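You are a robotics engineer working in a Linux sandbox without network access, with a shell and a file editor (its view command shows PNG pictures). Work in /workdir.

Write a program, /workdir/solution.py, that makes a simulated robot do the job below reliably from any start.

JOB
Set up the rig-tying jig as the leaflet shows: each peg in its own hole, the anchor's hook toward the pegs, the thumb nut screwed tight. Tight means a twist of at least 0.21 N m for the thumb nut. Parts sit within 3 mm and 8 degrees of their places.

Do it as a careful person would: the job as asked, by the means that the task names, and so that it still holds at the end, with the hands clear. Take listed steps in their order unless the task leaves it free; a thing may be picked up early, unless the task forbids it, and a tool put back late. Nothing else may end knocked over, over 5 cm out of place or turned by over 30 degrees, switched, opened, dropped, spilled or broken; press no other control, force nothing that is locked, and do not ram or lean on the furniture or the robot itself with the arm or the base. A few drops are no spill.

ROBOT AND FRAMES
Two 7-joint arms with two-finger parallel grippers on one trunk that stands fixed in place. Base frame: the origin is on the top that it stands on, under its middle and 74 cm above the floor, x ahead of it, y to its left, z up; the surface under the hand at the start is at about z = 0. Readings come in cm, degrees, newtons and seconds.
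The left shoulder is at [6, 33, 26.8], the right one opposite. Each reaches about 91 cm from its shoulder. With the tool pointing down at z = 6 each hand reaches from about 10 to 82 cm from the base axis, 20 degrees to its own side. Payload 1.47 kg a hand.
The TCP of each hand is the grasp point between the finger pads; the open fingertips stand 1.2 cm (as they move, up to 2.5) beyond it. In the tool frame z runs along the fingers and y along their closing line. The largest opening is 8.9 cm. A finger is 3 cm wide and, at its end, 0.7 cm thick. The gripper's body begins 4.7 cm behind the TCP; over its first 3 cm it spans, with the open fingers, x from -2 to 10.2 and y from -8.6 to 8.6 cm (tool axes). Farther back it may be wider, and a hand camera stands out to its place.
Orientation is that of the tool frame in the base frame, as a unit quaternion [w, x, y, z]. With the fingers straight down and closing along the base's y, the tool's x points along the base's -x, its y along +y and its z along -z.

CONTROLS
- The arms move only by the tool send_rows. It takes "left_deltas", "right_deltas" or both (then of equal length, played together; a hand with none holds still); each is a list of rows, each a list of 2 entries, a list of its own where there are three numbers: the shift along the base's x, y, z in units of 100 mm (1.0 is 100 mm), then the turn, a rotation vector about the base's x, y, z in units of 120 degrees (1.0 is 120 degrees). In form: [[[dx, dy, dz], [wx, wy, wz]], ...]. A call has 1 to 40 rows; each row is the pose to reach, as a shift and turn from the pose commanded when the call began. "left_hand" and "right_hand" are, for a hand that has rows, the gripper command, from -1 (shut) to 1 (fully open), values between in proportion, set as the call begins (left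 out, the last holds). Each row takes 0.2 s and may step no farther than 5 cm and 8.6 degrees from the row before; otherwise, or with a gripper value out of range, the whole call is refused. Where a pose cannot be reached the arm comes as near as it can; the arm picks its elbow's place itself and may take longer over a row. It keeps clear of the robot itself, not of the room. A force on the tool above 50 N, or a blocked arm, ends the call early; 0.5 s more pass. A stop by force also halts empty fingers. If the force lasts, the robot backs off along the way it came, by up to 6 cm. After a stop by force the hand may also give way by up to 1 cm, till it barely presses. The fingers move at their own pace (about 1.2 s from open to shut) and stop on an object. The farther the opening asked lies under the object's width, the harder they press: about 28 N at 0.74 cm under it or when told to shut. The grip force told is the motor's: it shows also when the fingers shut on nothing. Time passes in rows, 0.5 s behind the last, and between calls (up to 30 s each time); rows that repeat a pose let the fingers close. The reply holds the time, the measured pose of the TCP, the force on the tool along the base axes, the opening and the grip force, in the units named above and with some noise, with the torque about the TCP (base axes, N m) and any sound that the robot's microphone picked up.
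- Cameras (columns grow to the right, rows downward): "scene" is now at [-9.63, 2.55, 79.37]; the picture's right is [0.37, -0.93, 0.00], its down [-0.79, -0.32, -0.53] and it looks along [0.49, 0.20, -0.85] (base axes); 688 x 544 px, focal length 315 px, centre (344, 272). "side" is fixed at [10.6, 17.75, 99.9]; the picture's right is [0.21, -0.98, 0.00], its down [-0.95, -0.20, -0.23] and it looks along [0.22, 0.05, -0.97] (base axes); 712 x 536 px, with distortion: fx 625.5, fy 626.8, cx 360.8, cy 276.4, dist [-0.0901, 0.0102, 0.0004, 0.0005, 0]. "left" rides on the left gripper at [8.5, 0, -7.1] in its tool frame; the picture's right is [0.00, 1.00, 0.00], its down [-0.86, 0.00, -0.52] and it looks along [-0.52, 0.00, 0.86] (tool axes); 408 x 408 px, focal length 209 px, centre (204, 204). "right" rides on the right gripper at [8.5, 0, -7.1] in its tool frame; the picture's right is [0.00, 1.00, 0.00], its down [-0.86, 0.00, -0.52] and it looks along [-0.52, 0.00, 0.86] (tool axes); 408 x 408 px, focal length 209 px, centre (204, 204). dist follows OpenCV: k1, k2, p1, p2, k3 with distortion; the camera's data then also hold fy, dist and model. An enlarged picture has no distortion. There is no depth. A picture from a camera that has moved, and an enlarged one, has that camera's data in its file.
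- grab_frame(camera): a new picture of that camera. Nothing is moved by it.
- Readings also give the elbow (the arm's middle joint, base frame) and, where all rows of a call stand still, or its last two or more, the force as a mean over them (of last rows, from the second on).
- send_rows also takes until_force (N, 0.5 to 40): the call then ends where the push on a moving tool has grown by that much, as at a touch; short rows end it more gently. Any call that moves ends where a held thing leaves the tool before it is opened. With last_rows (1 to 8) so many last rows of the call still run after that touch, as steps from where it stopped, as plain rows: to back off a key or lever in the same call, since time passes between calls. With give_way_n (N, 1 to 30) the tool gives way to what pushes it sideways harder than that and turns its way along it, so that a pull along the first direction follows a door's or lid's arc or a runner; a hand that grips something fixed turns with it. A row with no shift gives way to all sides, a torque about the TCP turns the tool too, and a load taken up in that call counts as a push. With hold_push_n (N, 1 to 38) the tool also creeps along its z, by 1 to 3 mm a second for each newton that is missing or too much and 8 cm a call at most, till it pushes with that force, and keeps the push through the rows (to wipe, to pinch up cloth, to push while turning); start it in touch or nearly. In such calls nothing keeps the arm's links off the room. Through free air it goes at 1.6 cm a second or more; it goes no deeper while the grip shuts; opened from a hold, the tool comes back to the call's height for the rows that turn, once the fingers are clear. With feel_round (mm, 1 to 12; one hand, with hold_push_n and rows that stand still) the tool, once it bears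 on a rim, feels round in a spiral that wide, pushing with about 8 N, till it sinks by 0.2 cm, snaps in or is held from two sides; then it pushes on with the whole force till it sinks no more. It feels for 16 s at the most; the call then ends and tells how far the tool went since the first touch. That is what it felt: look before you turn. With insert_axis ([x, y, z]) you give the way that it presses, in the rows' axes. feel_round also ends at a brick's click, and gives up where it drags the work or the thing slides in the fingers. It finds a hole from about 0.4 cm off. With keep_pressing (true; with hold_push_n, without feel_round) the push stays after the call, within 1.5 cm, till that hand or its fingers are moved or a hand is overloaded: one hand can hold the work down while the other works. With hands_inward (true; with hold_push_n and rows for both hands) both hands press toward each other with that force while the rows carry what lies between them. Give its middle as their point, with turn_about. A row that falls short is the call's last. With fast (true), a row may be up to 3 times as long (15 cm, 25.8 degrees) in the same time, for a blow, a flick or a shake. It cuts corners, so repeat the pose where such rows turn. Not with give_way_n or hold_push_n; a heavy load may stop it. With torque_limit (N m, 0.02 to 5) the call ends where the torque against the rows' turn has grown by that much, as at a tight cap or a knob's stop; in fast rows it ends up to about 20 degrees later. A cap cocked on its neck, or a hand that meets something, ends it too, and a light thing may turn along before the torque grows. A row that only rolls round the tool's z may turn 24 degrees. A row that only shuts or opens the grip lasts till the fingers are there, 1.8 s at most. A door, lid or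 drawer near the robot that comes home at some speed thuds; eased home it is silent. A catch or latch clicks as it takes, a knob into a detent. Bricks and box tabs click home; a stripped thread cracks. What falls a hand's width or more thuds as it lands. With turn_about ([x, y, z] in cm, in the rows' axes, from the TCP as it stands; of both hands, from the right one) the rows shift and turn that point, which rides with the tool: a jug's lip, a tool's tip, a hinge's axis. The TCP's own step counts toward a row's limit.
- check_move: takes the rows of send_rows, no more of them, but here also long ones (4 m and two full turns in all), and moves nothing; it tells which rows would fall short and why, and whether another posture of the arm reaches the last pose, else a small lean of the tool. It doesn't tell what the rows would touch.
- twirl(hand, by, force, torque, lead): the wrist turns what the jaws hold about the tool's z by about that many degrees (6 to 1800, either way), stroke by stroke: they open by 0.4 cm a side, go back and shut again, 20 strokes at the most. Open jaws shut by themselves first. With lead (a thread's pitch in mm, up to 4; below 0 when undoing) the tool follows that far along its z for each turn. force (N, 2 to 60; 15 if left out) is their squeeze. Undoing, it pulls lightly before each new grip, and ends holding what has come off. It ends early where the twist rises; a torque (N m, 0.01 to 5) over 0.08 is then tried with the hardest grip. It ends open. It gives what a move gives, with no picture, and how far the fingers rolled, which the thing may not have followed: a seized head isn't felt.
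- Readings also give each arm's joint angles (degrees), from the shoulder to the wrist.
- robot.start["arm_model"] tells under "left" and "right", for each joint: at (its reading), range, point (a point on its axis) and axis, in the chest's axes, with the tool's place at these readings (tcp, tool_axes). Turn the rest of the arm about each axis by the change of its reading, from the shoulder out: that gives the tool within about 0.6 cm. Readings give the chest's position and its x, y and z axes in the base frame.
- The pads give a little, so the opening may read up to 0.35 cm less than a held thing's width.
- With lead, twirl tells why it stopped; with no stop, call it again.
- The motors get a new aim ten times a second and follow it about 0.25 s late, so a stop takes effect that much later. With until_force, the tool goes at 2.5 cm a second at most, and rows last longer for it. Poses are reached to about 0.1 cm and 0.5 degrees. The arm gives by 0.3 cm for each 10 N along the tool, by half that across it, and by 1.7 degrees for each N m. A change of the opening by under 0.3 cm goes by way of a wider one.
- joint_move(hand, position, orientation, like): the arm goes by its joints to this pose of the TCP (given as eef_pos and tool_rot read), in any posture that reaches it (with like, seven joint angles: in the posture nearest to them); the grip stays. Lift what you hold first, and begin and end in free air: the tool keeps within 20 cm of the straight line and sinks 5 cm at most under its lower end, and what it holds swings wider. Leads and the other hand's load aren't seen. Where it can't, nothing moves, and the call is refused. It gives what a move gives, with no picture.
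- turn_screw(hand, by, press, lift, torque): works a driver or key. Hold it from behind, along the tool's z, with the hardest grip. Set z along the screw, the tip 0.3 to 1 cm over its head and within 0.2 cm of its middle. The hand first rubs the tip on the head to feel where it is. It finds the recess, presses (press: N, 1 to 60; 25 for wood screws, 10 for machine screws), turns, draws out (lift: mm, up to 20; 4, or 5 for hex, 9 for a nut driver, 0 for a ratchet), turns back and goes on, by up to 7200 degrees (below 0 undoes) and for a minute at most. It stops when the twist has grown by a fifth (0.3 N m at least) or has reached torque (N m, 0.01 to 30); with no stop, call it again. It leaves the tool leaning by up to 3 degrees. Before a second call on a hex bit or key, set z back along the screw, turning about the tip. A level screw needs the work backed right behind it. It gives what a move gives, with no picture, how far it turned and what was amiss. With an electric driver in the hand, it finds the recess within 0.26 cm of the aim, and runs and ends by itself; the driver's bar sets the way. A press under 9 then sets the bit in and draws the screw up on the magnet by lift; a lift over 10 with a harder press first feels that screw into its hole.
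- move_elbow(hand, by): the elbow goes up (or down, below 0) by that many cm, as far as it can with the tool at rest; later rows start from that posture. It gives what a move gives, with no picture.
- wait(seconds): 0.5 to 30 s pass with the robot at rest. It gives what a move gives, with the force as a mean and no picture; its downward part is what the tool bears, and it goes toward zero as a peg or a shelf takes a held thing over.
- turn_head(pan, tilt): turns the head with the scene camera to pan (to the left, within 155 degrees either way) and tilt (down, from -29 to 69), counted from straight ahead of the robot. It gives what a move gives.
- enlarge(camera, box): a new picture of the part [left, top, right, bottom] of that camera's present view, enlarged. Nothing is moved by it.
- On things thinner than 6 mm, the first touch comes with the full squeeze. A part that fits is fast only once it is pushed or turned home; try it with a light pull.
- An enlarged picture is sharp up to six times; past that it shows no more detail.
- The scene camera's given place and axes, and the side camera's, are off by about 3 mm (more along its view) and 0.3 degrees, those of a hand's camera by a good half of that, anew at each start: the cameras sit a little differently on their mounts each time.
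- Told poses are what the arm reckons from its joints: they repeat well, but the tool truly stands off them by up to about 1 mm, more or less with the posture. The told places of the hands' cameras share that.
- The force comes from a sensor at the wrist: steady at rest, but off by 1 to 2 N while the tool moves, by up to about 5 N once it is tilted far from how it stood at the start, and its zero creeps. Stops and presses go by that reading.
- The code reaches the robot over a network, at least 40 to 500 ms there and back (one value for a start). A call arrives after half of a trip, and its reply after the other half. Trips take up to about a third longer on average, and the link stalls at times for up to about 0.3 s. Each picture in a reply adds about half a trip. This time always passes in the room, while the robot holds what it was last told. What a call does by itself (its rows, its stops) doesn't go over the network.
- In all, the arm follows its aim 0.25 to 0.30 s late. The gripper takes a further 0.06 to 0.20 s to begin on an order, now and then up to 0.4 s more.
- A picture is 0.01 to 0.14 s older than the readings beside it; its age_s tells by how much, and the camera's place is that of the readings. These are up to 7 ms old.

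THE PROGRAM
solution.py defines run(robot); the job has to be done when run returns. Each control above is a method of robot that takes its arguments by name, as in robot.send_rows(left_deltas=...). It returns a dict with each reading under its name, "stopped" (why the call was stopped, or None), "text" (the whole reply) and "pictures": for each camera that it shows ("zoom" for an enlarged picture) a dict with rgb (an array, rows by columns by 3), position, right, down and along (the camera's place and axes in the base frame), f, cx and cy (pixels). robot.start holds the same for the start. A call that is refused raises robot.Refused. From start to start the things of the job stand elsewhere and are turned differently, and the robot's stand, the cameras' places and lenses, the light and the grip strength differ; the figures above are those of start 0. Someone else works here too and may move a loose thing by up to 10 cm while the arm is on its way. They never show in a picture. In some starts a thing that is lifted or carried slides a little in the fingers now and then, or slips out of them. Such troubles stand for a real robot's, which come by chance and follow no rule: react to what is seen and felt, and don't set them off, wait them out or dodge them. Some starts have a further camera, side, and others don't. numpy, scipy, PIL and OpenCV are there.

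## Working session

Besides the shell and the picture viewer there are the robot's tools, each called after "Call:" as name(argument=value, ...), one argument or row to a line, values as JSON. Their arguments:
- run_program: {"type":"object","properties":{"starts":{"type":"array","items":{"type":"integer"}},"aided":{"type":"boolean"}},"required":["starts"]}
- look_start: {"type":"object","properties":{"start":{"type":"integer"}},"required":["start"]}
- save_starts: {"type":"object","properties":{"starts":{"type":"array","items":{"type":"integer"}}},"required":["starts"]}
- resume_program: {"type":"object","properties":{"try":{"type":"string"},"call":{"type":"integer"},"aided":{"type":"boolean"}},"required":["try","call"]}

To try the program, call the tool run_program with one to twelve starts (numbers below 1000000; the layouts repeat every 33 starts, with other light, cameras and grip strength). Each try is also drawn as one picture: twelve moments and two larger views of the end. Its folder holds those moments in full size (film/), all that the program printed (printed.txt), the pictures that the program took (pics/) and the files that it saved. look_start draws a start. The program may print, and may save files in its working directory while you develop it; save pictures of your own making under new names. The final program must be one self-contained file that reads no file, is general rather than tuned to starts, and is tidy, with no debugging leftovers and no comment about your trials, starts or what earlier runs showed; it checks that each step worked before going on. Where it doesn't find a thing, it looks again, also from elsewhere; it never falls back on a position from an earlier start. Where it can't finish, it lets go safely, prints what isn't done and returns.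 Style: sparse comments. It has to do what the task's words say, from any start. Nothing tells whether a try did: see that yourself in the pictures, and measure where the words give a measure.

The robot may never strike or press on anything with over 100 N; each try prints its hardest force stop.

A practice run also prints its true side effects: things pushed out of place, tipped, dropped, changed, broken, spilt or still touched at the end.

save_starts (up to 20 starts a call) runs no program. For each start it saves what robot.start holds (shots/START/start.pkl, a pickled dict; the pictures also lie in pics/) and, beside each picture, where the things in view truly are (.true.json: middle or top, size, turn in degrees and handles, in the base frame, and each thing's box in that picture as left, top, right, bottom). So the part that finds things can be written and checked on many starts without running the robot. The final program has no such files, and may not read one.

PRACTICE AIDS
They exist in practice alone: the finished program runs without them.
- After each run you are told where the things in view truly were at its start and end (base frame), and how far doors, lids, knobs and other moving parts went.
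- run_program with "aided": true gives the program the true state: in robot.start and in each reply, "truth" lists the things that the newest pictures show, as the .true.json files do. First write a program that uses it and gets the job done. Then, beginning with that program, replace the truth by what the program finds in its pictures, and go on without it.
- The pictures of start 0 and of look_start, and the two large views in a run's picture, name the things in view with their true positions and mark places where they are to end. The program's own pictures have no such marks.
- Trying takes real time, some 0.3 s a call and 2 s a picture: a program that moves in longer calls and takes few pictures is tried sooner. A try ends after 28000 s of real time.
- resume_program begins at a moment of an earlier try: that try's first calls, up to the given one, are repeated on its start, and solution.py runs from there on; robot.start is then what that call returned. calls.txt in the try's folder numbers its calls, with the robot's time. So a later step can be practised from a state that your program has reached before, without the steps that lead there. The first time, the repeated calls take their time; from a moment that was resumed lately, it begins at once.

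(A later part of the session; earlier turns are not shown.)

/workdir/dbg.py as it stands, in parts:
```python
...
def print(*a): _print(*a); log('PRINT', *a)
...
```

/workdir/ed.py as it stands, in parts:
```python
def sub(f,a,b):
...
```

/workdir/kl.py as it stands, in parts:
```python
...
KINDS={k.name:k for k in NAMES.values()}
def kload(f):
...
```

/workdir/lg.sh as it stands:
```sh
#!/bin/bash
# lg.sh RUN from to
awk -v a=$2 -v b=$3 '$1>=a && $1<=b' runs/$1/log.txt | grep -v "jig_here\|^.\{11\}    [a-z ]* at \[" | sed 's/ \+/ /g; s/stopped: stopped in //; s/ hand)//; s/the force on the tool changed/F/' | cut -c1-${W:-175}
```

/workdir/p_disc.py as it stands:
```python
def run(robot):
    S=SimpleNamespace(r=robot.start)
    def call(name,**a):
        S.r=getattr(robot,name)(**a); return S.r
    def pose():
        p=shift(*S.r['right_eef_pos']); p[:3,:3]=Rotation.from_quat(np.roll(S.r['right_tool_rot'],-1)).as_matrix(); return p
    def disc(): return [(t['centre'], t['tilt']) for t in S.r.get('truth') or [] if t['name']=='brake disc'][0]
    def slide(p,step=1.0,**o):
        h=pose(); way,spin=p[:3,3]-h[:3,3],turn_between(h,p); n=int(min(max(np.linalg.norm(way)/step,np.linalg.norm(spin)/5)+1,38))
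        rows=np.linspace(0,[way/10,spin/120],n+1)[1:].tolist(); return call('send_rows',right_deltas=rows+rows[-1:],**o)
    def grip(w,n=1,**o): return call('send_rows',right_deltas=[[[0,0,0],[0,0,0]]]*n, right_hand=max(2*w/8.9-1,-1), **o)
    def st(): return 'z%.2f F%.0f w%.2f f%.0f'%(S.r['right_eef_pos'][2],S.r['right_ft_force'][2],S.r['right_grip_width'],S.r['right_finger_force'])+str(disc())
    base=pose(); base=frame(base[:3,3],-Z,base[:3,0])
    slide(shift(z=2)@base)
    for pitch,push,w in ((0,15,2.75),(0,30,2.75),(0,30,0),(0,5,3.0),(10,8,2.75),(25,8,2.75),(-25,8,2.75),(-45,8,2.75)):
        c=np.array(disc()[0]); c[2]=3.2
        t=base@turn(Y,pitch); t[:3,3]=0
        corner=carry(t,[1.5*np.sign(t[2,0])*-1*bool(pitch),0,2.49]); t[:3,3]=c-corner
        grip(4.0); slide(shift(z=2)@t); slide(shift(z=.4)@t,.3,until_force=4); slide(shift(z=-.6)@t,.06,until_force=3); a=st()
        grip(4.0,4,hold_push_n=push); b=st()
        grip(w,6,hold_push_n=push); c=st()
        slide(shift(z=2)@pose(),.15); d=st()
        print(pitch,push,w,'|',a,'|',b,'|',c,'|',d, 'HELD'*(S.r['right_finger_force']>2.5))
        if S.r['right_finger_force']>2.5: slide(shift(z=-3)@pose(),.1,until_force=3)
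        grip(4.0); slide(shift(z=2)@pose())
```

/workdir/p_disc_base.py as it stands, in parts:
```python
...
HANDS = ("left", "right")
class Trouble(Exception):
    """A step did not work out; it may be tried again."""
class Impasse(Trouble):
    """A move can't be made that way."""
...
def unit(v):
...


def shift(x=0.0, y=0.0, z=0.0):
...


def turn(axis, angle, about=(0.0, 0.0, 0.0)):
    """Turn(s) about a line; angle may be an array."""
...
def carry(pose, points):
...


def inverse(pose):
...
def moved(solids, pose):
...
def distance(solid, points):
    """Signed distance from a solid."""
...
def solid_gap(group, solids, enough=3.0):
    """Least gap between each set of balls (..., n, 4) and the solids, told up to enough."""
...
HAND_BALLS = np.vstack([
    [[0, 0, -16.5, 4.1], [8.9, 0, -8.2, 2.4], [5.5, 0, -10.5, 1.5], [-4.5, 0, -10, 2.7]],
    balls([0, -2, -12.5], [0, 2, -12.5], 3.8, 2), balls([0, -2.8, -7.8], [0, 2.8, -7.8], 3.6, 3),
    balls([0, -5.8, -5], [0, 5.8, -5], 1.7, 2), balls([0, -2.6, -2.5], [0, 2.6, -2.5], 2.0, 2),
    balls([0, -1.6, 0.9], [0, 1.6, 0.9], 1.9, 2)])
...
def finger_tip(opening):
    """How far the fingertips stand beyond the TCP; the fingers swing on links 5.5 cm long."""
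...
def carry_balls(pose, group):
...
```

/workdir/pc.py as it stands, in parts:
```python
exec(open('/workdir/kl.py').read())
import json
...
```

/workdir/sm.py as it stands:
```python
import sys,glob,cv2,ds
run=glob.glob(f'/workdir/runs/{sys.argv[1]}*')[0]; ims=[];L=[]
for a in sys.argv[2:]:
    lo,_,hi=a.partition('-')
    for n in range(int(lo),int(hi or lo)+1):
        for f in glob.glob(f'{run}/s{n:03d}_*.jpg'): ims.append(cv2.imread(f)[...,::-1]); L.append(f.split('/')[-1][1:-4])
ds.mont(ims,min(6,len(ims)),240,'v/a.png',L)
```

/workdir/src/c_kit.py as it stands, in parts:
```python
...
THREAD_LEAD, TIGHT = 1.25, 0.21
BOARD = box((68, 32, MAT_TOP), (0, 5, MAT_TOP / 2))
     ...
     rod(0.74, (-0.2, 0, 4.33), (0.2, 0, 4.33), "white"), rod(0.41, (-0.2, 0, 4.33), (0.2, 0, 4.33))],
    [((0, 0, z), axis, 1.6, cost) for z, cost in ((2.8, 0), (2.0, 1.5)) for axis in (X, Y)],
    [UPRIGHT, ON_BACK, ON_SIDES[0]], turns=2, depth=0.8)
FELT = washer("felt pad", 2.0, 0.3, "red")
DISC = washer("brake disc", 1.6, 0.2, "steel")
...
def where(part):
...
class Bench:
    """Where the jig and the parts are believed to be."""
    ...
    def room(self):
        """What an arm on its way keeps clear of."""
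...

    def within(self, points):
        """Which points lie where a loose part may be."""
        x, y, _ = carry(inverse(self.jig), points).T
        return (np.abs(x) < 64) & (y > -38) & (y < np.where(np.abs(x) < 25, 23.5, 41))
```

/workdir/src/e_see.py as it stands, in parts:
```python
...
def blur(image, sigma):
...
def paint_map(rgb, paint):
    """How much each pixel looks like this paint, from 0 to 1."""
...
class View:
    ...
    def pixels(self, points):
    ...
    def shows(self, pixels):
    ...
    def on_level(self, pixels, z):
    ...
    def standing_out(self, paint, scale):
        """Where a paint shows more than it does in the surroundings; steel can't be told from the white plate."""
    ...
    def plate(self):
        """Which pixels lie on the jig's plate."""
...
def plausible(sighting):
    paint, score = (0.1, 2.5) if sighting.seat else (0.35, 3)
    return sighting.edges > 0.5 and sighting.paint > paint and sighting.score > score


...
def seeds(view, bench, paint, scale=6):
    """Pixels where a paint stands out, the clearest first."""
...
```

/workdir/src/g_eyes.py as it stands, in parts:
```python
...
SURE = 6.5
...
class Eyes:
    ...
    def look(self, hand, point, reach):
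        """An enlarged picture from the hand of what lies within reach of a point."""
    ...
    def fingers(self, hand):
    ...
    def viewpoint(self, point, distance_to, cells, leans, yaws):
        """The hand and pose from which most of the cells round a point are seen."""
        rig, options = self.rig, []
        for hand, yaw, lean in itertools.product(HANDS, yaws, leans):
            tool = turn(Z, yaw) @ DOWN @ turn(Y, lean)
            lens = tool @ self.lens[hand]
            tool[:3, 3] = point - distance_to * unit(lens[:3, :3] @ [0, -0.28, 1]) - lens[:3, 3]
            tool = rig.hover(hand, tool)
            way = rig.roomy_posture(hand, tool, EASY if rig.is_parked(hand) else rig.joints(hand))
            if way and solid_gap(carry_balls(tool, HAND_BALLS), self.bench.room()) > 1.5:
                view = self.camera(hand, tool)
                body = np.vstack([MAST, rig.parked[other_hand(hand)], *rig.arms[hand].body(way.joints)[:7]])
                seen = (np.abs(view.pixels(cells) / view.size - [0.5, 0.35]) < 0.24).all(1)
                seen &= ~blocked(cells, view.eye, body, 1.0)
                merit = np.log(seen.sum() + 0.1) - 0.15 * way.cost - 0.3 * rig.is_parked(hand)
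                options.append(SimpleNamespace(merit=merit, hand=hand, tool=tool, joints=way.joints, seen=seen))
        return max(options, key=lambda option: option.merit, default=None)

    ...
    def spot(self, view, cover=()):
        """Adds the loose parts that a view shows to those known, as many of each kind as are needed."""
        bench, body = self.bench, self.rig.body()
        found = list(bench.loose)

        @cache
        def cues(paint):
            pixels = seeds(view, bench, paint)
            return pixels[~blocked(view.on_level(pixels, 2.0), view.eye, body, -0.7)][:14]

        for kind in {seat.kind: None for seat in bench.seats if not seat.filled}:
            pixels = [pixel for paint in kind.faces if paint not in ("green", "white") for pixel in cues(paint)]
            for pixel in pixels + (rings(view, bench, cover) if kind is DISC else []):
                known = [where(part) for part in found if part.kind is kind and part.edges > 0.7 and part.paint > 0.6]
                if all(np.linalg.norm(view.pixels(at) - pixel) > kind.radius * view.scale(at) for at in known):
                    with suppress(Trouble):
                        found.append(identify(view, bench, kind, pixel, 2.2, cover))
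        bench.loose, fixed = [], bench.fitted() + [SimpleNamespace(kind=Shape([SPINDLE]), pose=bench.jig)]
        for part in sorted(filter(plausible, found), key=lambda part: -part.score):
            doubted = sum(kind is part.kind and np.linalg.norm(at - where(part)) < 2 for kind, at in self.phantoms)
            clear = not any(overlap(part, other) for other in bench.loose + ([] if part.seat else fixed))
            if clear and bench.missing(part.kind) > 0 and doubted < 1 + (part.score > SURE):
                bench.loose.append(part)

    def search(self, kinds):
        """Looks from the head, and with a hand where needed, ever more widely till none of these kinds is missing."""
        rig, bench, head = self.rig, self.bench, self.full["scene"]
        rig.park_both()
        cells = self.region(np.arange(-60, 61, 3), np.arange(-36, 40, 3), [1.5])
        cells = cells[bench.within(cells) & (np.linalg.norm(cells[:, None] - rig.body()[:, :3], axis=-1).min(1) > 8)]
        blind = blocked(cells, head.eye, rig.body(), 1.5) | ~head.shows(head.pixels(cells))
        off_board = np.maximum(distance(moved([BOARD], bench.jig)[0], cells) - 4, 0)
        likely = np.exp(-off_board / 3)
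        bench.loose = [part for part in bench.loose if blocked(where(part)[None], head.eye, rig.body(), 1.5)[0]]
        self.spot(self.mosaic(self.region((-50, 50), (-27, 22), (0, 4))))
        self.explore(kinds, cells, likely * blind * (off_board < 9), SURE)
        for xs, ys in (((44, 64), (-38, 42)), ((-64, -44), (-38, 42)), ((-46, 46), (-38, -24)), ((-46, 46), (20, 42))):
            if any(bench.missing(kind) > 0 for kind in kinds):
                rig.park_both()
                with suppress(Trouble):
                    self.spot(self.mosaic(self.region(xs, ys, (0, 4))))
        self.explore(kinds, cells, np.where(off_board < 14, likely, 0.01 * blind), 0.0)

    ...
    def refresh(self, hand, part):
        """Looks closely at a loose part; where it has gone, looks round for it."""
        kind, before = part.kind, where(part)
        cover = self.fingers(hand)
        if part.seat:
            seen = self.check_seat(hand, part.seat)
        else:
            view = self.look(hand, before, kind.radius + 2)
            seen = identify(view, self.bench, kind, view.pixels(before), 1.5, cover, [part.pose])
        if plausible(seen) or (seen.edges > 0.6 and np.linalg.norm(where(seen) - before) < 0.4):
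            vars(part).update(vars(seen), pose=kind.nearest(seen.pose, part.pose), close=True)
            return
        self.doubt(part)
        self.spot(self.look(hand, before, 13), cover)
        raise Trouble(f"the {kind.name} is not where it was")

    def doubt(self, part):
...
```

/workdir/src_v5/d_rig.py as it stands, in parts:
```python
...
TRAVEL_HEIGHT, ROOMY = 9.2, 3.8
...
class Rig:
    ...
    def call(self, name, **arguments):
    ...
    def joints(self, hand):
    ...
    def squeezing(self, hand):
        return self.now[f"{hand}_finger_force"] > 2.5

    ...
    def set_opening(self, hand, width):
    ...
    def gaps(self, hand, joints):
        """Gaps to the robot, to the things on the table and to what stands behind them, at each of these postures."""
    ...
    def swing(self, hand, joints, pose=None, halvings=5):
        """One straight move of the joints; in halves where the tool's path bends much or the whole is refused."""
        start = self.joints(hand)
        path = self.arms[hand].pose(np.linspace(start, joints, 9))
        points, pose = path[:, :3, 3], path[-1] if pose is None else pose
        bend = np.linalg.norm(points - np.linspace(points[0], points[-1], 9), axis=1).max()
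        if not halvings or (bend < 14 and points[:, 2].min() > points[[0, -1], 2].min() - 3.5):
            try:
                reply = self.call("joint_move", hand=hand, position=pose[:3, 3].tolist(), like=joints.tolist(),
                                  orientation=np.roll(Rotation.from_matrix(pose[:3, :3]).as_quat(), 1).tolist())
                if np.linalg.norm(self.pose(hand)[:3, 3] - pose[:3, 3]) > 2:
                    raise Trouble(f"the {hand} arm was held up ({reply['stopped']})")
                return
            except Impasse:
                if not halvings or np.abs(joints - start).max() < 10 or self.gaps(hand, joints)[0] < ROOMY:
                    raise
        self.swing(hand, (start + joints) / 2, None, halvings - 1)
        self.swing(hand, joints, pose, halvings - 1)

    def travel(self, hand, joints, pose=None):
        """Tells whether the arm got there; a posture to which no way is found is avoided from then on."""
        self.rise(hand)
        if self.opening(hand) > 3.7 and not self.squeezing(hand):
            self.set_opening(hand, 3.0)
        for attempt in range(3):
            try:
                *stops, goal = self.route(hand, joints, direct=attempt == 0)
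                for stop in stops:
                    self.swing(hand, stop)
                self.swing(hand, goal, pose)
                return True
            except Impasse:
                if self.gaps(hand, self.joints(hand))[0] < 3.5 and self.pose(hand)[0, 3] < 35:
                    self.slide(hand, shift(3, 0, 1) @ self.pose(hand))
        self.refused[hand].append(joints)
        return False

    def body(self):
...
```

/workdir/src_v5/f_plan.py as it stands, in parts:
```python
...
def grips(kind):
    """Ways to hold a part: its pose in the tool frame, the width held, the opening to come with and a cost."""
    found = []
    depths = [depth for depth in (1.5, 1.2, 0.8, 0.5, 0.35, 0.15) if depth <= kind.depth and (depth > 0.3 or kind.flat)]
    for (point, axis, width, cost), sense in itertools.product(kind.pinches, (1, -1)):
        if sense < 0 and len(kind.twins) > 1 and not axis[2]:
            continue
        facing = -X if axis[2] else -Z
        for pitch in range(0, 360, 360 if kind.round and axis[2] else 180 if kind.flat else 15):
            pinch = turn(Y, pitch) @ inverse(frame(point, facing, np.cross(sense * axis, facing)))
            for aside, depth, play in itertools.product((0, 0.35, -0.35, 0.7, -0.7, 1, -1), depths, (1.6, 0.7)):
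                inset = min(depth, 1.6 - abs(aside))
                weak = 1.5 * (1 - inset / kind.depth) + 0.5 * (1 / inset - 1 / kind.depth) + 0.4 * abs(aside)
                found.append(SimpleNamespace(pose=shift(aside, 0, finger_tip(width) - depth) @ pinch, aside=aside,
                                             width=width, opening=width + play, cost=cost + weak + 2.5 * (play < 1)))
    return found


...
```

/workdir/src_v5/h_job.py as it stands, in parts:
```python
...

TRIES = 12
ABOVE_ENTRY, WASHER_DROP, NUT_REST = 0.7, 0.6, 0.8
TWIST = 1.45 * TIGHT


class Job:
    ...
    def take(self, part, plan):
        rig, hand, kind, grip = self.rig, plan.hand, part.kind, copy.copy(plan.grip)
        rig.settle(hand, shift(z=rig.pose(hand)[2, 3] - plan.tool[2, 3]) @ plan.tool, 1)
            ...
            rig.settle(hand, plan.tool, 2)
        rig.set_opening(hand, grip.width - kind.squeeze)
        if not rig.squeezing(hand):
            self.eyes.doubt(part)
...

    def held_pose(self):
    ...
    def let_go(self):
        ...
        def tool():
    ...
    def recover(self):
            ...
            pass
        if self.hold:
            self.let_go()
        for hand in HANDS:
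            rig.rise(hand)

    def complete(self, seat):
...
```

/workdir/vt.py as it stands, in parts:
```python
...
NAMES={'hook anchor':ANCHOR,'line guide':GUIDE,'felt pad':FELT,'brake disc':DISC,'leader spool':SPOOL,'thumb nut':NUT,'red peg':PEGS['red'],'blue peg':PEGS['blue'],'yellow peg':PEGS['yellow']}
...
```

```bash
cd /workdir && python - <<'EOF'
s=open('p_disc.py').read()
a=s.index('    for pitch,push,w'); 
s=s[:a]+'''    for pitch,push,w in ((0,0,3.0),(0,0,2.9),(0,0,2.95),(0,0,3.05),(0,5,2.9),(0,5,2.95),(0,0,3.0),(-40,0,2.9),(-45,0,2.75),(-55,0,2.75),(-55,0,2.9),(0,0,3.0)):
        c=np.array(disc()[0]); c[2]=3.2
        t=base@turn(Y,pitch); t[:3,3]=0
        corner=carry(t,[1.5*np.sign(t[2,0])*-1*bool(pitch),0,2.49]); t[:3,3]=c-corner
        grip(4.8); slide(shift(z=2)@t); slide(shift(z=.4)@t,.3,until_force=4); slide(shift(z=-.6)@t,.06,until_force=3); a=st()
        grip(w,6,hold_push_n=push) if push else grip(w); c=st()
        slide(shift(z=5)@pose(),2); d=st()
        if S.r['right_grip_width']>w+.1:
            p=pose(); slide(shift(0,-6,3)@p,4); slide(p,4); d+=st()+' HELD'; slide(shift(z=-6)@pose(),.2,until_force=3)
        print(pitch,push,w,'|',a[:9],'|',c,'|',d)
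        grip(4.0); slide(shift(z=2)@pose())
'''
open('p_disc.py','w').write(s)
EOF
cat p_disc_base.py p_disc.py > solution.py
```

```text
(no output)
```

Call:
resume_program(
  try="024_start78",
  call=381,
  aided=true,
)

```text
start 78: the program ran to its end; ended at 885 s after 103 calls; force stops 0; side effects: none; picture: runs/028_start78/film.png
truly, at the start (base frame, cm): red peg middle [43.3, 28.1, 3.5], turned 98.0 degrees; blue peg middle [44.8, 4.8, 3.5], turned -67.0 degrees; yellow peg middle [39.5, 6.4, 3.5], turned 162.0 degrees; blue peg middle [40.3, 26.5, 3.5], turned -71.0 degrees; red peg middle [17.0, -4.4, 2.3], turned -113.0 degrees; hook anchor middle [22.0, 40.4, 1.0], turned 176.0 degrees; line guide middle [20.1, 25.7, 3.8], turned 128.0 degrees; felt pad middle [24.7, -20.5, 2.3], turned -90.0 degrees; leader spool middle [42.6, -24.2, 2.3], turned 135.0 degrees; brake disc middle [42.2, -4.0, 2.2], turned -90.0 degrees; thumb nut middle [47.8, 19.7, 2.0], turned -121.0 degrees; green peg middle [29.7, 32.0, 3.6], turned -90.0 degrees; jig leaflet middle [62.7, 3.0, 13.3], turned -90.0 degrees; jig base middle [30.2, 3.0, 4.2], turned -90.0 degrees; jig kit board middle [35.2, 3.0, 1.3], turned -90.0 degrees; yellow reel cloth middle [62.4, 33.5, 1.4], its own corners [[54.8, 42.9, 0.1], [53.9, 26.5, 0.1], [68.3, 25.3, 0.1], [69.6, 43.9, 0.1]], 37% lying open
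truly, at the end (base frame, cm): red peg middle [33.0, 15.1, 4.2], turned 38.0 degrees; blue peg middle [27.4, 11.4, 4.2], turned -66.0 degrees; yellow peg middle [33.0, 4.2, 4.2], turned -179.0 degrees; blue peg middle [27.5, 0.7, 4.2], turned -88.0 degrees; red peg middle [33.1, -2.9, 4.2], turned -49.0 degrees; hook anchor middle [30.2, 18.2, 4.1], turned -90.0 degrees; line guide middle [30.3, -6.5, 4.5], turned 90.0 degrees; leader spool middle [30.2, -11.5, 4.6], turned 13.0 degrees; brake disc middle [33.9, 6.3, 3.3], turned 61.0 degrees; thumb nut middle [47.8, 19.7, 2.0], turned -121.0 degrees; jig base middle [30.2, 3.1, 4.2], turned -90.0 degrees; jig kit board middle [35.2, 3.0, 1.3], turned -90.0 degrees; green peg middle [29.7, 32.0, 3.6], turned -90.0 degrees; jig leaflet middle [62.7, 3.0, 13.3], turned -90.0 degrees; red boot sock middle [17.7, 54.4, 0.5], its own corners (two of the hem, then the upper outer ends) [[35.7, 50.1, 0.8], [18.3, 62.8, 0.3], [-1.6, 52.8, 0.3], [2.0, 46.5, 1.2]], the middle of its top edge [20.5, 53.3, 0.6], 100% lying open; yellow reel cloth middle [62.4, 33.5, 1.4], its own corners [[54.8, 42.9, 0.1], [53.9, 26.5, 0.1], [68.3, 25.3, 0.1], [69.6, 43.9, 0.1]], 37% lying open
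0 0 3.0 | z5.49 F0  | z5.66 F3 w3.20 f6([34.1, 6.2, 3.3], 0) | z8.02 F2 w2.97 f0([34.1, 6.2, 3.3], 0)
0 0 2.9 | z5.49 F0  | z5.66 F3 w3.20 f8([34.1, 6.2, 3.3], 1) | z8.00 F1 w2.83 f0([34.0, 6.3, 3.3], 0)
0 0 2.95 | z5.51 F-0 | z5.67 F3 w3.15 f5([34.0, 6.3, 3.3], 0) | z10.51 F-0 w3.15 f5([34.0, 6.2, 8.2], 1)z10.44 F-0 w3.15 f5([34.0, 6.3, 8.1], 1) HELD
0 0 3.05 | z5.50 F0  | z5.65 F3 w3.15 f3([33.9, 6.3, 3.3], 0) | z8.07 F1 w3.04 f0([34.0, 6.3, 3.3], 0)
0 5 2.9 | z5.49 F0  | z5.66 F4 w3.15 f5([34.0, 6.2, 3.3], 0) | z7.61 F0 w2.92 f0([34.0, 6.3, 3.3], 0)
0 5 2.95 | z5.53 F0  | z5.65 F6 w3.15 f6([34.0, 6.3, 3.3], 0) | z7.56 F1 w2.92 f0([34.0, 6.3, 3.3], 0)
0 0 3.0 | z5.48 F0  | z5.67 F3 w3.13 f4([34.0, 6.2, 3.3], 0) | z7.19 F1 w2.99 f0([34.0, 6.3, 3.3], 0)
-40 0 2.9 | z5.97 F0  | z6.08 F3 w3.04 f4([34.0, 6.3, 3.3], 0) | z10.96 F-0 w3.04 f4([34.0, 6.2, 8.1], 9)z10.92 F-0 w3.04 f4([34.0, 6.3, 8.1], 9) HELD
-45 0 2.75 | z5.92 F1  | z6.05 F3 w3.04 f8([33.9, 6.3, 3.3], 0) | z10.96 F-0 w2.76 f0([34.0, 6.4, 3.3], 0)
-55 0 2.75 | z6.61 F2  | z6.64 F1 w2.76 f0([34.0, 6.4, 3.3], 0) | z11.62 F-0 w2.76 f0([34.0, 6.4, 3.3], 0)
-55 0 2.9 | z6.62 F0  | z6.62 F0 w2.83 f0([34.0, 6.4, 3.3], 0) | z11.66 F0 w2.83 f0([34.0, 6.4, 3.3], 0)
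0 0 3.0 | z5.49 F0  | z5.65 F3 w3.08 f3([34.1, 6.4, 3.3], 0) | z10.47 F-0 w2.97 f0([33.9, 6.3, 3.3], 0)
```

```bash
cd /workdir && python - <<'EOF'
s=open('p_disc.py').read()
a=s.index('    for pitch,push,w'); 
s=s[:a]+'''    rng=np.random.default_rng(1); there=False; out=[]
    plan=[(p,o,w) for p in (0,20,35,50) for o in ((0,) if p==0 else (-.3,0.1,.5)) for w in ((3.1,3.05,3.0,2.95) if p==0 else (2.95,2.8))]*3
    for n in range(110):
        pitch,off,w=plan.pop(0) if there else (-40,0,2.9)
        c=np.array(disc()[0]); c[2]-=.1
        t=base@turn(Y,-abs(pitch)); t[:3,3]=0; sg=-np.sign(t[2,0])*bool(pitch)
        corner=carry(t,[1.5*sg,0,2.49]); back=unit(t[:3,2]*[1,1,0])*-1*bool(pitch); t[:3,3]=c-corner-off*back
        grip(4.2); slide(shift(z=2)@t); slide(shift(z=.3)@t,.3,until_force=4); slide(shift(z=-.6)@t,.06,until_force=3)
        grip(w); c=(S.r['right_grip_width'],S.r['right_finger_force'])
        slide(shift(z=4)@pose(),2); held=disc()[0][2]>t[2,3]+.5; tilt=disc()[1]
        if there: out.append((pitch,off,w,held,tilt,*c))
        if held:
            if not there: slide(shift(z=5)@pose()); slide(shift(*(np.array([41,-13,0])-np.array(disc()[0])*[1,1,0]))@pose(),2); there=True
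            slide(shift(z=2.0-disc()[0][2])@pose(),1); slide(shift(z=-2)@pose(),.1,until_force=3)
        grip(4.2); slide(shift(z=2)@pose())
        if not plan: break
    for k in sorted({o[:3] for o in out}): print(k,[('H%d'%o[4] if o[3] else '-')+' %.2f/%.0f'%o[5:] for o in out if o[:3]==k])
'''
open('p_disc.py','w').write(s)
EOF
cat p_disc_base.py p_disc.py > solution.py
```

```text
(no output)
```

Call:
resume_program(
  try="024_start78",
  call=381,
  aided=true,
)

```text
start 78: the program ran to its end; ended at 2030 s after 819 calls; force stops 0; side effects: none; picture: runs/029_start78/film.png
truly, at the start (base frame, cm): red peg middle [43.3, 28.1, 3.5], turned 98.0 degrees; blue peg middle [44.8, 4.8, 3.5], turned -67.0 degrees; yellow peg middle [39.5, 6.4, 3.5], turned 162.0 degrees; blue peg middle [40.3, 26.5, 3.5], turned -71.0 degrees; red peg middle [17.0, -4.4, 2.3], turned -113.0 degrees; hook anchor middle [22.0, 40.4, 1.0], turned 176.0 degrees; line guide middle [20.1, 25.7, 3.8], turned 128.0 degrees; felt pad middle [24.7, -20.5, 2.3], turned -90.0 degrees; leader spool middle [42.6, -24.2, 2.3], turned 135.0 degrees; brake disc middle [42.2, -4.0, 2.2], turned -90.0 degrees; thumb nut middle [47.8, 19.7, 2.0], turned -121.0 degrees; green peg middle [29.7, 32.0, 3.6], turned -90.0 degrees; jig leaflet middle [62.7, 3.0, 13.3], turned -90.0 degrees; jig base middle [30.2, 3.0, 4.2], turned -90.0 degrees; jig kit board middle [35.2, 3.0, 1.3], turned -90.0 degrees; yellow reel cloth middle [62.4, 33.5, 1.4], its own corners [[54.8, 42.9, 0.1], [53.9, 26.5, 0.1], [68.3, 25.3, 0.1], [69.6, 43.9, 0.1]], 37% lying open
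truly, at the end (base frame, cm): red peg middle [33.1, 15.1, 4.2], turned 38.0 degrees; blue peg middle [27.4, 11.4, 4.2], turned -66.0 degrees; yellow peg middle [33.0, 4.2, 4.2], turned 167.0 degrees; blue peg middle [27.5, 0.7, 4.2], turned -88.0 degrees; red peg middle [33.1, -2.9, 4.2], turned -49.0 degrees; hook anchor middle [30.3, 18.2, 4.1], turned -90.0 degrees; line guide middle [30.3, -6.5, 4.5], turned 90.0 degrees; leader spool middle [30.2, -11.5, 4.6], turned 13.0 degrees; brake disc middle [41.8, -15.4, 1.3], turned 62.0 degrees; thumb nut middle [47.8, 19.7, 2.0], turned -121.0 degrees; jig base middle [30.2, 3.1, 4.2], turned -90.0 degrees; jig kit board middle [35.2, 3.0, 1.3], turned -90.0 degrees; jig leaflet middle [62.7, 3.0, 13.3], turned -90.0 degrees; red boot sock middle [17.7, 54.4, 0.5], its own corners (two of the hem, then the upper outer ends) [[35.7, 50.1, 0.8], [18.3, 62.8, 0.3], [-1.6, 52.8, 0.3], [2.0, 46.5, 1.2]], the middle of its top edge [20.5, 53.3, 0.6], 100% lying open; red boot sock middle [17.7, 48.1, 0.3], its own corners (two of the hem, then the upper outer ends) [[35.8, 43.8, 0.6], [18.3, 56.5, 0.1], [-1.8, 46.6, 0.2], [2.0, 40.0, 0.6]], the middle of its top edge [20.5, 47.0, 0.2], 100% lying open
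(0, 0, 2.95) ['H0 3.15/5', 'H0 3.04/3', 'H0 3.04/3']
(0, 0, 3.0) ['H0 3.15/3', 'H0 3.04/1', 'H1 3.04/2']
(0, 0, 3.05) ['H0 3.15/3', '- 3.13/1', 'H0 3.08/1']
(0, 0, 3.1) ['H0 3.15/2', '- 3.15/1', '- 3.15/1']
(20, -0.3, 2.8) ['- 2.99/4', 'H0 3.04/5', 'H0 3.04/5']
(20, -0.3, 2.95) ['- 2.99/2', 'H0 3.04/3', 'H0 3.04/3']
(20, 0.1, 2.8) ['- 3.04/5', 'H0 3.04/6', 'H0 3.04/6']
(20, 0.1, 2.95) ['- 3.08/3', 'H0 3.04/3', '- 3.04/3']
(20, 0.5, 2.8) ['H0 3.04/5', 'H0 3.04/6', 'H0 3.04/5']
(20, 0.5, 2.95) ['H0 3.04/3', 'H0 3.04/3', 'H0 3.04/3']
(35, -0.3, 2.8) ['H0 3.04/5', 'H0 3.04/5', 'H0 3.04/6']
(35, -0.3, 2.95) ['H1 3.04/2', 'H0 3.04/3', 'H0 3.04/3']
(35, 0.1, 2.8) ['H1 3.08/5', 'H0 3.04/5', 'H0 3.04/6']
(35, 0.1, 2.95) ['H1 3.04/3', '- 3.04/3', 'H0 3.04/3']
(35, 0.5, 2.8) ['H0 3.04/6', 'H0 3.04/5', 'H0 3.04/5']
(35, 0.5, 2.95) ['H0 3.04/3', 'H0 3.04/3', 'H1 3.04/3']
(50, -0.3, 2.8) ['- 2.81/0', '- 2.83/0', '- 2.81/0']
(50, -0.3, 2.95) ['- 2.92/0', '- 2.92/0', '- 2.92/0']
(50, 0.1, 2.8) ['- 2.81/0', '- 2.83/0', '- 2.81/0']
(50, 0.1, 2.95) ['- 2.92/0', '- 2.92/0', '- 2.92/0']
(50, 0.5, 2.8) ['- 2.81/0', '- 2.83/0', '- 2.81/0']
(50, 0.5, 2.95) ['- 2.92/0', '- 2.92/0', '- 2.92/0']
```

```bash
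cd /workdir && for d in runs/01[5-9]* runs/02[0-4]*; do [ -f $d/log.txt ] && awk -v d=$d '/FILL/{k=$4" "$5} /PRINT.*slipped/{s=s" | "$1" "k} END{if(s)print d,s}' $d/log.txt; done; ls -d runs/01[5-9]* runs/02[0-4]* | wc -l
```

```text
runs/020_start10  | 86 guide 0 | 230 blue peg
runs/021_start5  | 109 red peg
runs/022_start13  | 238 blue peg
runs/022_start2  | 239 blue peg | 435 thumb nut
runs/023_start49  | 496 thumb nut
runs/023_start50  | 135 anchor 3 | 190 anchor 4
runs/024_start109  | 385 anchor 7 | 821 thumb nut | 860 thumb nut | 927 thumb nut
runs/024_start78  | 255 spool 0 | 383 brake disc | 405 brake disc | 427 brake disc | 501 brake disc | 853 brake disc | 903 brake disc | 951 brake disc | 1001 brake disc
57
```

```bash
cd /workdir && W=190 ./lg.sh 024_start109 749 965 | grep -v "spot \|None" | head -60; python sm.py 024_start109 119-150
```

```text
 749 1690 PRINT CHAOS drop thumb nut at [34. -7. 10.] tilt 63
 751 1694 PRINT Trying again: dropped on purpose.
 752 1696 FILL thumb nut 1
 811 1788 plan 2s thumb nut stopover left cost 9.7 tilt 60 w 3.0/4.6 aside -0.70 gc 1.9 gap 8.8 tcp [41.52 -3.86 4.36]
 815 1799 refresh thumb nut at [40.79 -5.45 2.68] tilt 90 yaw 67 ERR [-0.11 -0.05 -0.02] (tilt 90 yaw -23.0) sc 8.8 e 0.78 p 0.81 #168
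 820 1808 closed thumb nut moved [-0. 0.03 0. ] [ 0.1 0.1 -0.1] at [40.79 -5.45 2.68] tilt 90 yaw 172 ERR [-0.11 -0.05 -0.02] (tilt 90 yaw -24.0) sc 8.1 e 0.75 p 0.72 #169
 821 1811 PRINT Trying again: the thumb nut slipped out of the fingers.
 822 1812 FILL thumb nut 2
 831 1820 plan 5s thumb nut stopover left cost 15.4 tilt 1 w 1.5/3.1 aside -0.70 gc 3.3 gap 9.0 tcp [38.57 -4.64 4.41]
 836 1837 refresh thumb nut at [37.89 -4.38 2.68] tilt 90 yaw 67 ERR [-0.01 -0.08 -0.02] (tilt 90 yaw 157.0) sc 8.1 e 0.78 p 0.89 #171
 840 1846 closed thumb nut moved [ 0.02 0.12 -0. ] [-0.4 0. -0.4] at [37.87 -4.49 2.68] tilt 90 yaw 16 ERR [-0.03 -0.09 -0.02] (tilt 90 yaw 157.0) sc 8.5 e 0.85 p 0.91 #172
 842 1848 in_hand thumb nut moved [-0. 0.01 -0.03] [-0. -0. -0.] at [37.87 -4.51 10.85] tilt 90 yaw 16 ERR [-0.03 -0.11 0.05] (tilt 90 yaw 157.0) sc 8.1 e 0.82 p 0.91 #173
 842 1848 taken, opening 1.47 force 22.8
 844 1850 in_hand thumb nut moved [-0.01 -0.02 -0.15] [ 0. 0. -0.] at [47.23 1.48 11.01] tilt 90 yaw -75 ERR [ 0.03 -0.12 0.11] (tilt 89 yaw -170.0) sc 8.4 e 0.85 p 0.89 #174
 847 1860 send_rows {'until_force': 3} row 20 (left: F pos [47.82 1.55 4.42] F [0. 0.3 0.8] []
 849 1863 FILL thumb nut 3
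 849 1863 plan 4s thumb nut stopover left cost 8.0 tilt 30 w 3.0/4.6 aside -0.70 gc 1.9 gap 9.2 tcp [46.9 3.3 4.19]
 852 1871 refresh thumb nut at [46.38 1.29 2.68] tilt 90 yaw -81 ERR [-0.02 -0.11 -0.02] (tilt 90 yaw -170.0) sc 7.8 e 0.77 p 0.48 #175
 859 1883 closed thumb nut moved [ 0.14 -0.06 -0.07] [-0.1 0.1 -0.2] at [46.28 1.43 2.68] tilt 90 yaw 1 ERR [-0.12 0.13 -0.02] (tilt 90 yaw -171.0) sc 7.5 e 0.73 p 0.68 #176
 860 1885 PRINT Trying again: the thumb nut slipped out of the fingers.
 861 1887 FILL thumb nut 4
 896 1954 plan 4s thumb nut stopover right cost 7.8 tilt 30 w 3.0/4.6 aside -0.70 gc 1.9 gap 9.9 tcp [45.92 3.26 4.19]
 901 1965 refresh thumb nut at [46.27 1.2 2.68] tilt 90 yaw -82 ERR [ 0.17 -0.3 -0.02] (tilt 90 yaw -172.0) sc 7.5 e 0.75 p 0.45 #182
 906 1975 closed thumb nut moved [-0.02 0.06 0.01] [-0. -0.1 -0. ] at [46.35 1.19 2.69] tilt 90 yaw 12 ERR [ 0.15 -0.31 0.09] (tilt 90 yaw -172.0) sc 7.3 e 0.72 p 0.72 #183
 908 1978 in_hand thumb nut moved [0.01 0.02 0.01] [0. 0. 0.] at [46.36 1.18 10.8 ] tilt 90 yaw 17 ERR [ 0.16 -0.32 0. ] (tilt 90 yaw -172.0) sc 7.0 e 0.69 p 0.73 #184
 908 1978 taken, opening 2.85 force 22.1
 911 1984 in_hand thumb nut moved [ 0.51 -0.12 -0.17] [0. 0. 0.1] at [ 44.27 -12.23 11.37] tilt 0 yaw 80 ERR [ 0.07 -0.23 0.37] (tilt 0 yaw -26.0) sc 6.3 e 0.59 p 0.61 #185
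 913 1986 in_hand thumb nut moved [-0.12 -0.03 0.05] [-0. -0. -0.] at [ 44.2 -12.11 10.69] tilt 0 yaw 80 ERR [ 0.1 -0.21 0.19] (tilt 0 yaw -26.0) sc 6.2 e 0.59 p 0.61 #186
 916 1996 send_rows {'until_force': 3} row 21 (right: the force on the tool change pos [ 44.48 -10.49 3.85] F [-0.9 0. 1.1] []
 918 2000 FILL thumb nut 5
 918 2000 plan 3s thumb nut right cost 9.9 tilt 0 w 3.0/4.6 aside 0.00 gc 0.0 gap 10.1 tcp [ 44.21 -12.1 3.9 ]
 922 2009 refresh thumb nut at [ 44.18 -12.06 1.95] tilt 0 yaw -0 ERR [ 0.08 -0.16 -0.05] (tilt 0 yaw -26.0) sc 11.0 e 0.74 p 0.83 #187
 926 2018 closed thumb nut moved [-0.02 -0.1 0. ] [ 0.1 -0. -0. ] at [ 44.31 -12.08 1.95] tilt 0 yaw 75 ERR [ 0.01 -0.08 -0.05] (tilt 0 yaw -28.0) sc 9.0 e 0.75 p 0.80 #188
 927 2020 TROUBLE in send_rows a part slipped out of the fingers
 927 2020 PRINT Trying again: a part slipped out of the fingers.
 928 2022 FILL thumb nut 6
 937 2028 plan 3s thumb nut left cost 9.9 tilt 0 w 3.0/4.6 aside 0.00 gc 0.9 gap 9.2 tcp [ 44.28 -12.17 4.2 ]
 942 2045 refresh thumb nut at [ 44.25 -12.18 1.95] tilt 0 yaw 0 ERR [-0.05 -0.08 -0.05] (tilt 0 yaw -30.0) sc 11.0 e 0.74 p 0.83 #190
 947 2055 closed thumb nut moved [-0.02 0.12 0. ] [-0.1 0. -0. ] at [ 44.17 -12.24 1.95] tilt 0 yaw 135 ERR [-0.03 -0.14 -0.05] (tilt 0 yaw -30.0) sc 9.1 e 0.76 p 0.79 #191
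 949 2057 in_hand thumb nut moved [-0. -0.02 0.06] [-0. 0. 0.] at [ 44.15 -12.24 10.85] tilt 0 yaw 135 ERR [-0.05 -0.14 -0.05] (tilt 0 yaw -30.0) sc 8.5 e 0.70 p 0.82 #192
 949 2057 taken, opening 2.85 force 18.9
 951 2060 in_hand thumb nut moved [-0.01 0.01 -0.02] [-0. 0. 0.] at [ 30.33 -11.69 10.93] tilt 0 yaw 135 ERR [-0.07 -0.09 0.03] (tilt 0 yaw -30.0) sc 8.1 e 0.66 p 0.84 #193
 954 2064 in_hand thumb nut moved [-0. -0. 0.01] [-0. 0. 0.] at [ 30.08 -11.68 8.65] tilt 0 yaw 135 ERR [-0.02 -0.18 0.05] (tilt 0 yaw -30.0) sc 8.0 e 0.66 p 0.84 #194
 956 2069 send_rows {'until_force': 6.3} row 17 (left: F pos [ 30.2 -11.65 9.71] F [0.8 0.3 1.2] []
 956 2069 inserted lift 0.79
```

```bash
cd /workdir && cat > /tmp/v2.py <<'EOF'
exec(open('/workdir/kl.py').read())
d=kload('/workdir/runs/024_start109/k001_spot.pkl'); v=d['view']; b=Bench(); b.jig=d['jig']
t=[t for t in d['truth'] if t['name']=='hook anchor'][0]; p=np.array(t['centre'])
scale=6
shrink = min(scale / np.median(v.scale(v.on_level(v.size * [[0.5, 0.5]], 2.0))), 1)
cue = v.standing_out('steel', scale / shrink) * (~v.plate())
cue = blur(cv2.resize(cue, None, fx=shrink, fy=shrink, interpolation=cv2.INTER_AREA), 0.45 * scale)
q=(v.pixels(p+[-.6,0,2.1])*shrink).astype(int); print(q,shrink); print(cue[q[1]-10:q[1]+8:2,q[0]-10:q[0]+11:2])
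s=seeds(v,b,'steel')
im=cv2.cvtColor(np.uint8(np.clip(cue*255+60,0,255)),cv2.COLOR_GRAY2BGR); rgb=cv2.resize(v.rgb,im.shape[1::-1],interpolation=cv2.INTER_AREA)[...,::-1].copy()
for i,x in enumerate(s*shrink): cv2.putText(rgb,str(i),tuple(x.astype(int)),0,.4,(0,0,255))
cv2.imwrite('/workdir/v/a.png',np.vstack([rgb,im]))
EOF
python /tmp/v2.py
```

```text
[357  11] 0.3476523254590874
[[ 0.59  0.59  0.59  0.59  0.57  0.56  0.55  0.56  0.58  0.59  0.6 ]
 [ 0.58  0.58  0.58  0.58  0.56  0.53  0.51  0.53  0.56  0.58  0.58]
 [ 0.52  0.53  0.55  0.56  0.54  0.5   0.48  0.5   0.52  0.53  0.52]
 [ 0.36  0.39  0.44  0.51  0.53  0.51  0.48  0.47  0.44  0.4   0.36]
 [ 0.11  0.17  0.29  0.44  0.53  0.55  0.52  0.45  0.33  0.19  0.11]
 [-0.1  -0.01  0.16  0.36  0.51  0.56  0.53  0.41  0.21  0.02 -0.1 ]
 [-0.17 -0.08  0.09  0.29  0.43  0.48  0.46  0.34  0.14 -0.06 -0.17]
 [-0.14 -0.08  0.03  0.15  0.24  0.29  0.28  0.2   0.07 -0.07 -0.16]
 [-0.13 -0.11 -0.07 -0.03  0.01  0.04  0.04  0.02 -0.04 -0.11 -0.15]]
```

View /workdir/v/a.png

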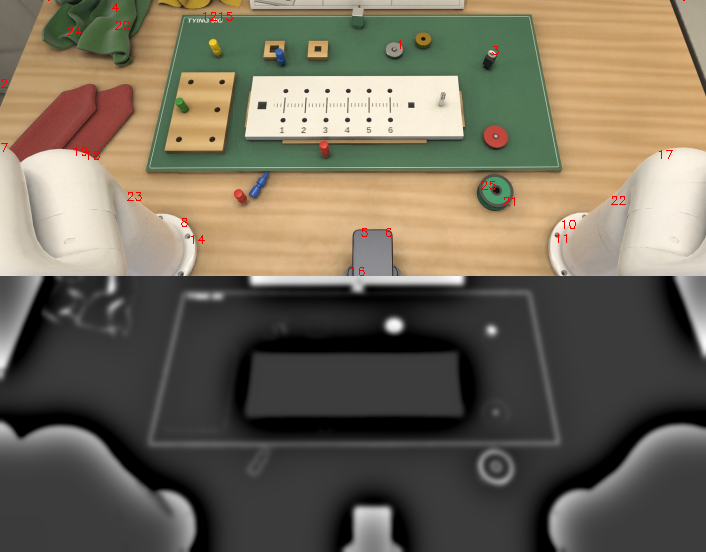

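```bash
cd /workdir && cat > t_seed.py <<'EOF'
import sys
exec(open('/workdir/kl.py').read())
def seeds2(view, bench, paint, mode, scale=6):
    shrink = min(scale / np.median(view.scale(view.on_level(view.size * [[0.5, 0.5]], 2.0))), 1)
    rs=lambda a: cv2.resize(a, None, fx=shrink, fy=shrink, interpolation=cv2.INTER_AREA)
    off=rs(np.float32(~view.plate())) if paint=='steel' else 1
    dog=rs(view.standing_out(paint, scale / shrink))*off
    shown=rs(paint_map(np.minimum(view.rgb * np.float32(view.calibration.gains), 255), paint) * view.valid).astype('f4')
    k=cv2.getStructuringElement(cv2.MORPH_ELLIPSE,(6*scale+1,)*2)
    out={}
    shown=blur(shown,0.15*scale)
    top=(shown-cv2.dilate(cv2.erode(cv2.morphologyEx(shown,cv2.MORPH_CLOSE,np.ones((3,3))),k),k))*off
    for mode,cue in (('dog',dog),('top',top),('mean',(dog+top)/2)):
        cue=blur(cue,0.45*scale)
        least = {"brass": 0.07, "black": 0.45}.get(paint, 0.3)
        peaks = (cue == cv2.dilate(cue, np.ones((2 * scale + 1,) * 2))) & (cue > least)
        pixels = (np.argwhere(peaks)[np.argsort(-cue[peaks]), ::-1] + 0.5) / shrink - 0.5
        out[mode]=pixels[bench.within(view.on_level(pixels, 2.0))]
    return out
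res=Counter(); N=Counter()
files=[sorted(glob.glob(d+'/k*_spot.pkl'))[:2] for d in sorted(glob.glob('/workdir/runs/02[0-4]*'))]
for f in sum(files,[]):
    d=kload(f); v=d['view']; b=Bench(); b.jig=d['jig']; S={p:seeds2(v,b,p,0) for p in ('red','yellow','blue','brass','black','steel')}
    for m in ('dog','top','mean'): N[m]+=sum(min(len(S[p][m]),14) for p in S)
    for t in d['truth']:
        k=NAMES.get(t['name'])
        if not k or 'size' not in t: continue
        p=np.array(t['centre']); px=v.pixels(p)
        if not v.shows(px[None])[0] or (np.minimum(px,v.size-px)<2*v.scale(p)).any(): continue
        r={}
        for m in ('dog','top','mean'):
            r[m]=min([i for pa in k.faces if pa in S for i,q in enumerate(S[pa][m]) if np.linalg.norm(q-px)/v.scale(p)<2.4 and (k is not ANCHOR or True)],default=99)
            res[k.name,m]+=r[m]<14
        res[k.name,'n']+=1
        if len({x<14 for x in r.values()})>1: print(f[14:],k.name,p,r)
print(N)
for k in KINDS: print(k,[res[k,m] for m in ('n','dog','top','mean')])
EOF
time python t_seed.py
```

```text
020_start10/k001_spot.pkl anchor [49.1  2.6  3.4] {'dog': 7, 'top': 99, 'mean': 99}
020_start42/k084_spot.pkl spool [ 30.2 -11.6   4.6] {'dog': 99, 'top': 13, 'mean': 99}
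020_start49/k001_spot.pkl spool [ 42.5 -20.9   2.3] {'dog': 9, 'top': 16, 'mean': 9}
021_start10/k001_spot.pkl anchor [49.1  2.6  3.4] {'dog': 6, 'top': 99, 'mean': 4}
021_start7/k002_spot.pkl spool [15.8 -9.4  1.1] {'dog': 99, 'top': 8, 'mean': 8}
022_start16/k001_spot.pkl spool [ 42.5 -20.9   2.3] {'dog': 9, 'top': 14, 'mean': 11}
023_start49/k001_spot.pkl spool [ 42.5 -20.9   2.3] {'dog': 9, 'top': 14, 'mean': 9}
023_start49/k013_spot.pkl spool [ 42.5 -20.9   2.3] {'dog': 7, 'top': 14, 'mean': 7}
023_start78/k001_spot.pkl brake disc [42.2 -4.   2.2] {'dog': 4, 'top': 15, 'mean': 9}
024_start106/k002_spot.pkl spool [15.8 -9.4  1.1] {'dog': 99, 'top': 13, 'mean': 99}
Counter({'top': 3655, 'mean': 3552, 'dog': 3474})
anchor [62, 60, 58, 59]
guide [62, 60, 60, 60]
felt pad [74, 71, 71, 71]
brake disc [61, 58, 57, 58]
spool [70, 59, 58, 60]
thumb nut [69, 68, 68, 68]
red peg [129, 119, 119, 119]
blue peg [126, 126, 126, 126]
yellow peg [62, 59, 59, 59]
real	1m12.864s
user	1m5.695s
sys	0m8.700s
```

```bash
cd /workdir && cp -r src src_v6 && cat > /tmp/e2.py <<'EOF'
from ed import sub
sub('c_kit.py', '''    [((0, 0, z), axis, 1.6, cost) for z, cost in ((2.8, 0), (2.0, 1.5)) for axis in (X, Y)],
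''', '''    [((0, 0, z), axis, 1.6, cost) for z, cost in ((2.8, 0), (2.0, 1.5)) for axis in (X, Y)]
    + [((0, 0, 2.53), Z, 5.1, 4)],
''')
sub('c_kit.py', '''    def within(self, points):''', '''    def off_board(self, points):
        return distance(BOARD, carry(inverse(self.jig), points))

    def within(self, points):''')
sub('d_rig.py', '"] > 2.5', '"] > 1.5')
sub('d_rig.py', '''        points, pose = path[:, :3, 3], path[-1] if pose is None else pose
''', '''        points, end = path[:, :3, 3], path[-1] if pose is None else pose
''')
sub('d_rig.py', '''                reply = self.call("joint_move", hand=hand, position=pose[:3, 3].tolist(), like=joints.tolist(),
                                  orientation=np.roll(Rotation.from_matrix(pose[:3, :3]).as_quat(), 1).tolist())
                if np.linalg.norm(self.pose(hand)[:3, 3] - pose[:3, 3]) > 2:
                    raise Trouble(f"the {hand} arm was held up ({reply['stopped']})")
                return
            except Impasse:
                if not halvings or np.abs(joints - start).max() < 10 or self.gaps(hand, joints)[0] < ROOMY:
                    raise
''', '''                reply = self.call("joint_move", hand=hand, position=end[:3, 3].tolist(), like=joints.tolist(),
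                                  orientation=np.roll(Rotation.from_matrix(end[:3, :3]).as_quat(), 1).tolist())
            except Impasse:
                if not halvings or np.abs(joints - start).max() < 10 or self.gaps(hand, joints)[0] < ROOMY:
                    raise
            else:
                if np.linalg.norm(self.pose(hand)[:3, 3] - end[:3, 3]) > 2:
                    raise Trouble(f"the {hand} arm was held up ({reply['stopped']})")
                if pose is None and np.abs(self.joints(hand) - joints).max() > 20:
                    raise Impasse(f"the {hand} arm took another posture")
                return
''')
sub('d_rig.py', 'for attempt in range(3):', 'for attempt in range(4):')
sub('e_see.py', '''    paint, score = (0.1, 2.5) if sighting.seat else (0.35, 3)
''', '''    paint, score = (0.1, 2.5) if sighting.seat else (0.2 if sighting.score > 9 else 0.35, 3)
''')
sub('f_plan.py', '''                found.append(SimpleNamespace(pose=shift(aside, 0, finger_tip(width) - depth) @ pinch, aside=aside,
                                             width=width, opening=width + play, cost=cost + weak + 2.5 * (play < 1)))
''', '''                found.append(SimpleNamespace(
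                    pose=shift(aside, 0, finger_tip(width) - depth) @ pinch, aside=aside, flush=depth < 0.3,
                    width=width, opening=width + play, cost=cost + weak + 2.5 * (play < 1)))
''')
sub('g_eyes.py', '''            if way and solid_gap(carry_balls(tool, HAND_BALLS), self.bench.room()) > 1.5:
''', '''            if way and tool[0, 3] > 8 and solid_gap(carry_balls(tool, HAND_BALLS), self.bench.room()) > 1.5:
''')
sub('g_eyes.py', '''            doubted = sum(kind is part.kind and np.linalg.norm(at - where(part)) < 2 for kind, at in self.phantoms)
''', '''            doubts = sum(kind is part.kind and np.linalg.norm(at - where(part)) < 2 for kind, at in self.phantoms)
            doubts += bench.off_board(where(part)) > 12
''')
sub('g_eyes.py', 'and doubted < 1 + (part.score > SURE):', 'and part.score > SURE + 4 * (doubts - 1):')
sub('g_eyes.py', '''        cells = cells[bench.within(cells) & (np.linalg.norm(cells[:, None] - rig.body()[:, :3], axis=-1).min(1) > 8)]
''', '''        cells = cells[bench.within(cells) & (cells[:, 0] > 2)]
        cells = cells[np.linalg.norm(cells[:, None] - rig.body()[:, :3], axis=-1).min(1) > 8]
''')
sub('g_eyes.py', 'np.maximum(distance(moved([BOARD], bench.jig)[0], cells) - 4, 0)', 'np.maximum(bench.off_board(cells) - 4, 0)')
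sub('g_eyes.py', '''        self.spot(self.look(hand, before, 13), cover)
        raise Trouble(f"the {kind.name} is not where it was")
''', '''        self.glance(hand, before)
        raise Trouble(f"the {kind.name} is not where it was")

    def glance(self, hand, point):
        self.spot(self.look(hand, point, 13), self.fingers(hand))
''')
sub('g_eyes.py', '''        cover = self.fingers(hand)
        if part.seat:''', '''        if part.seat:''')
sub('g_eyes.py', '1.5, cover, [part.pose])', '1.5, self.fingers(hand), [part.pose])')
sub('h_job.py', 'TRIES = 12\n', 'TRIES = 20\n')
sub('h_job.py', 'TWIST = 1.45 * TIGHT\n', 'TWIST = 1.45 * TIGHT\nFLUSH_SQUEEZE = 0.27\n')
sub('h_job.py', '''        rig.set_opening(hand, grip.width - kind.squeeze)
''', '''        if grip.flush:  # a washer that lies flat is held only by the very tips, and only if pinched lightly
            rig.slide(hand, shift(z=-0.6) @ rig.pose(hand), step=0.05, until_force=3)
        rig.set_opening(hand, grip.width - (FLUSH_SQUEEZE if grip.flush else kind.squeeze))
''')
sub('h_job.py', '''        if self.hold:
            self.let_go()
        for hand in HANDS:''', '''        if self.hold:
            below = self.held_pose()[:3, 3] * [1, 1, 0] + 2 * Z
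            self.let_go()
            self.eyes.glance(hold.hand, below)
        for hand in HANDS:''')
EOF
PYTHONPATH=. python /tmp/e2.py && python build.py && python lint.py; grep -n "def spot" -A25 src/g_eyes.py | tail -12
```

```text
unused def run
attrs never read {None}
2059 lines; >120: 0 max 120
177-                if all(np.linalg.norm(view.pixels(at) - pixel) > kind.radius * view.scale(at) for at in known):
178-                    with suppress(Trouble):
179-                        found.append(identify(view, bench, kind, pixel, 2.2, cover))
180-        bench.loose, fixed = [], bench.fitted() + [SimpleNamespace(kind=Shape([SPINDLE]), pose=bench.jig)]
181-        for part in sorted(filter(plausible, found), key=lambda part: -part.score):
182-            doubts = sum(kind is part.kind and np.linalg.norm(at - where(part)) < 2 for kind, at in self.phantoms)
183-            doubts += bench.off_board(where(part)) > 12
184-            clear = not any(overlap(part, other) for other in bench.loose + ([] if part.seat else fixed))
185-            if clear and bench.missing(part.kind) > 0 and part.score > SURE + 4 * (doubts - 1):
186-                bench.loose.append(part)
187-
188-    def search(self, kinds):
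```

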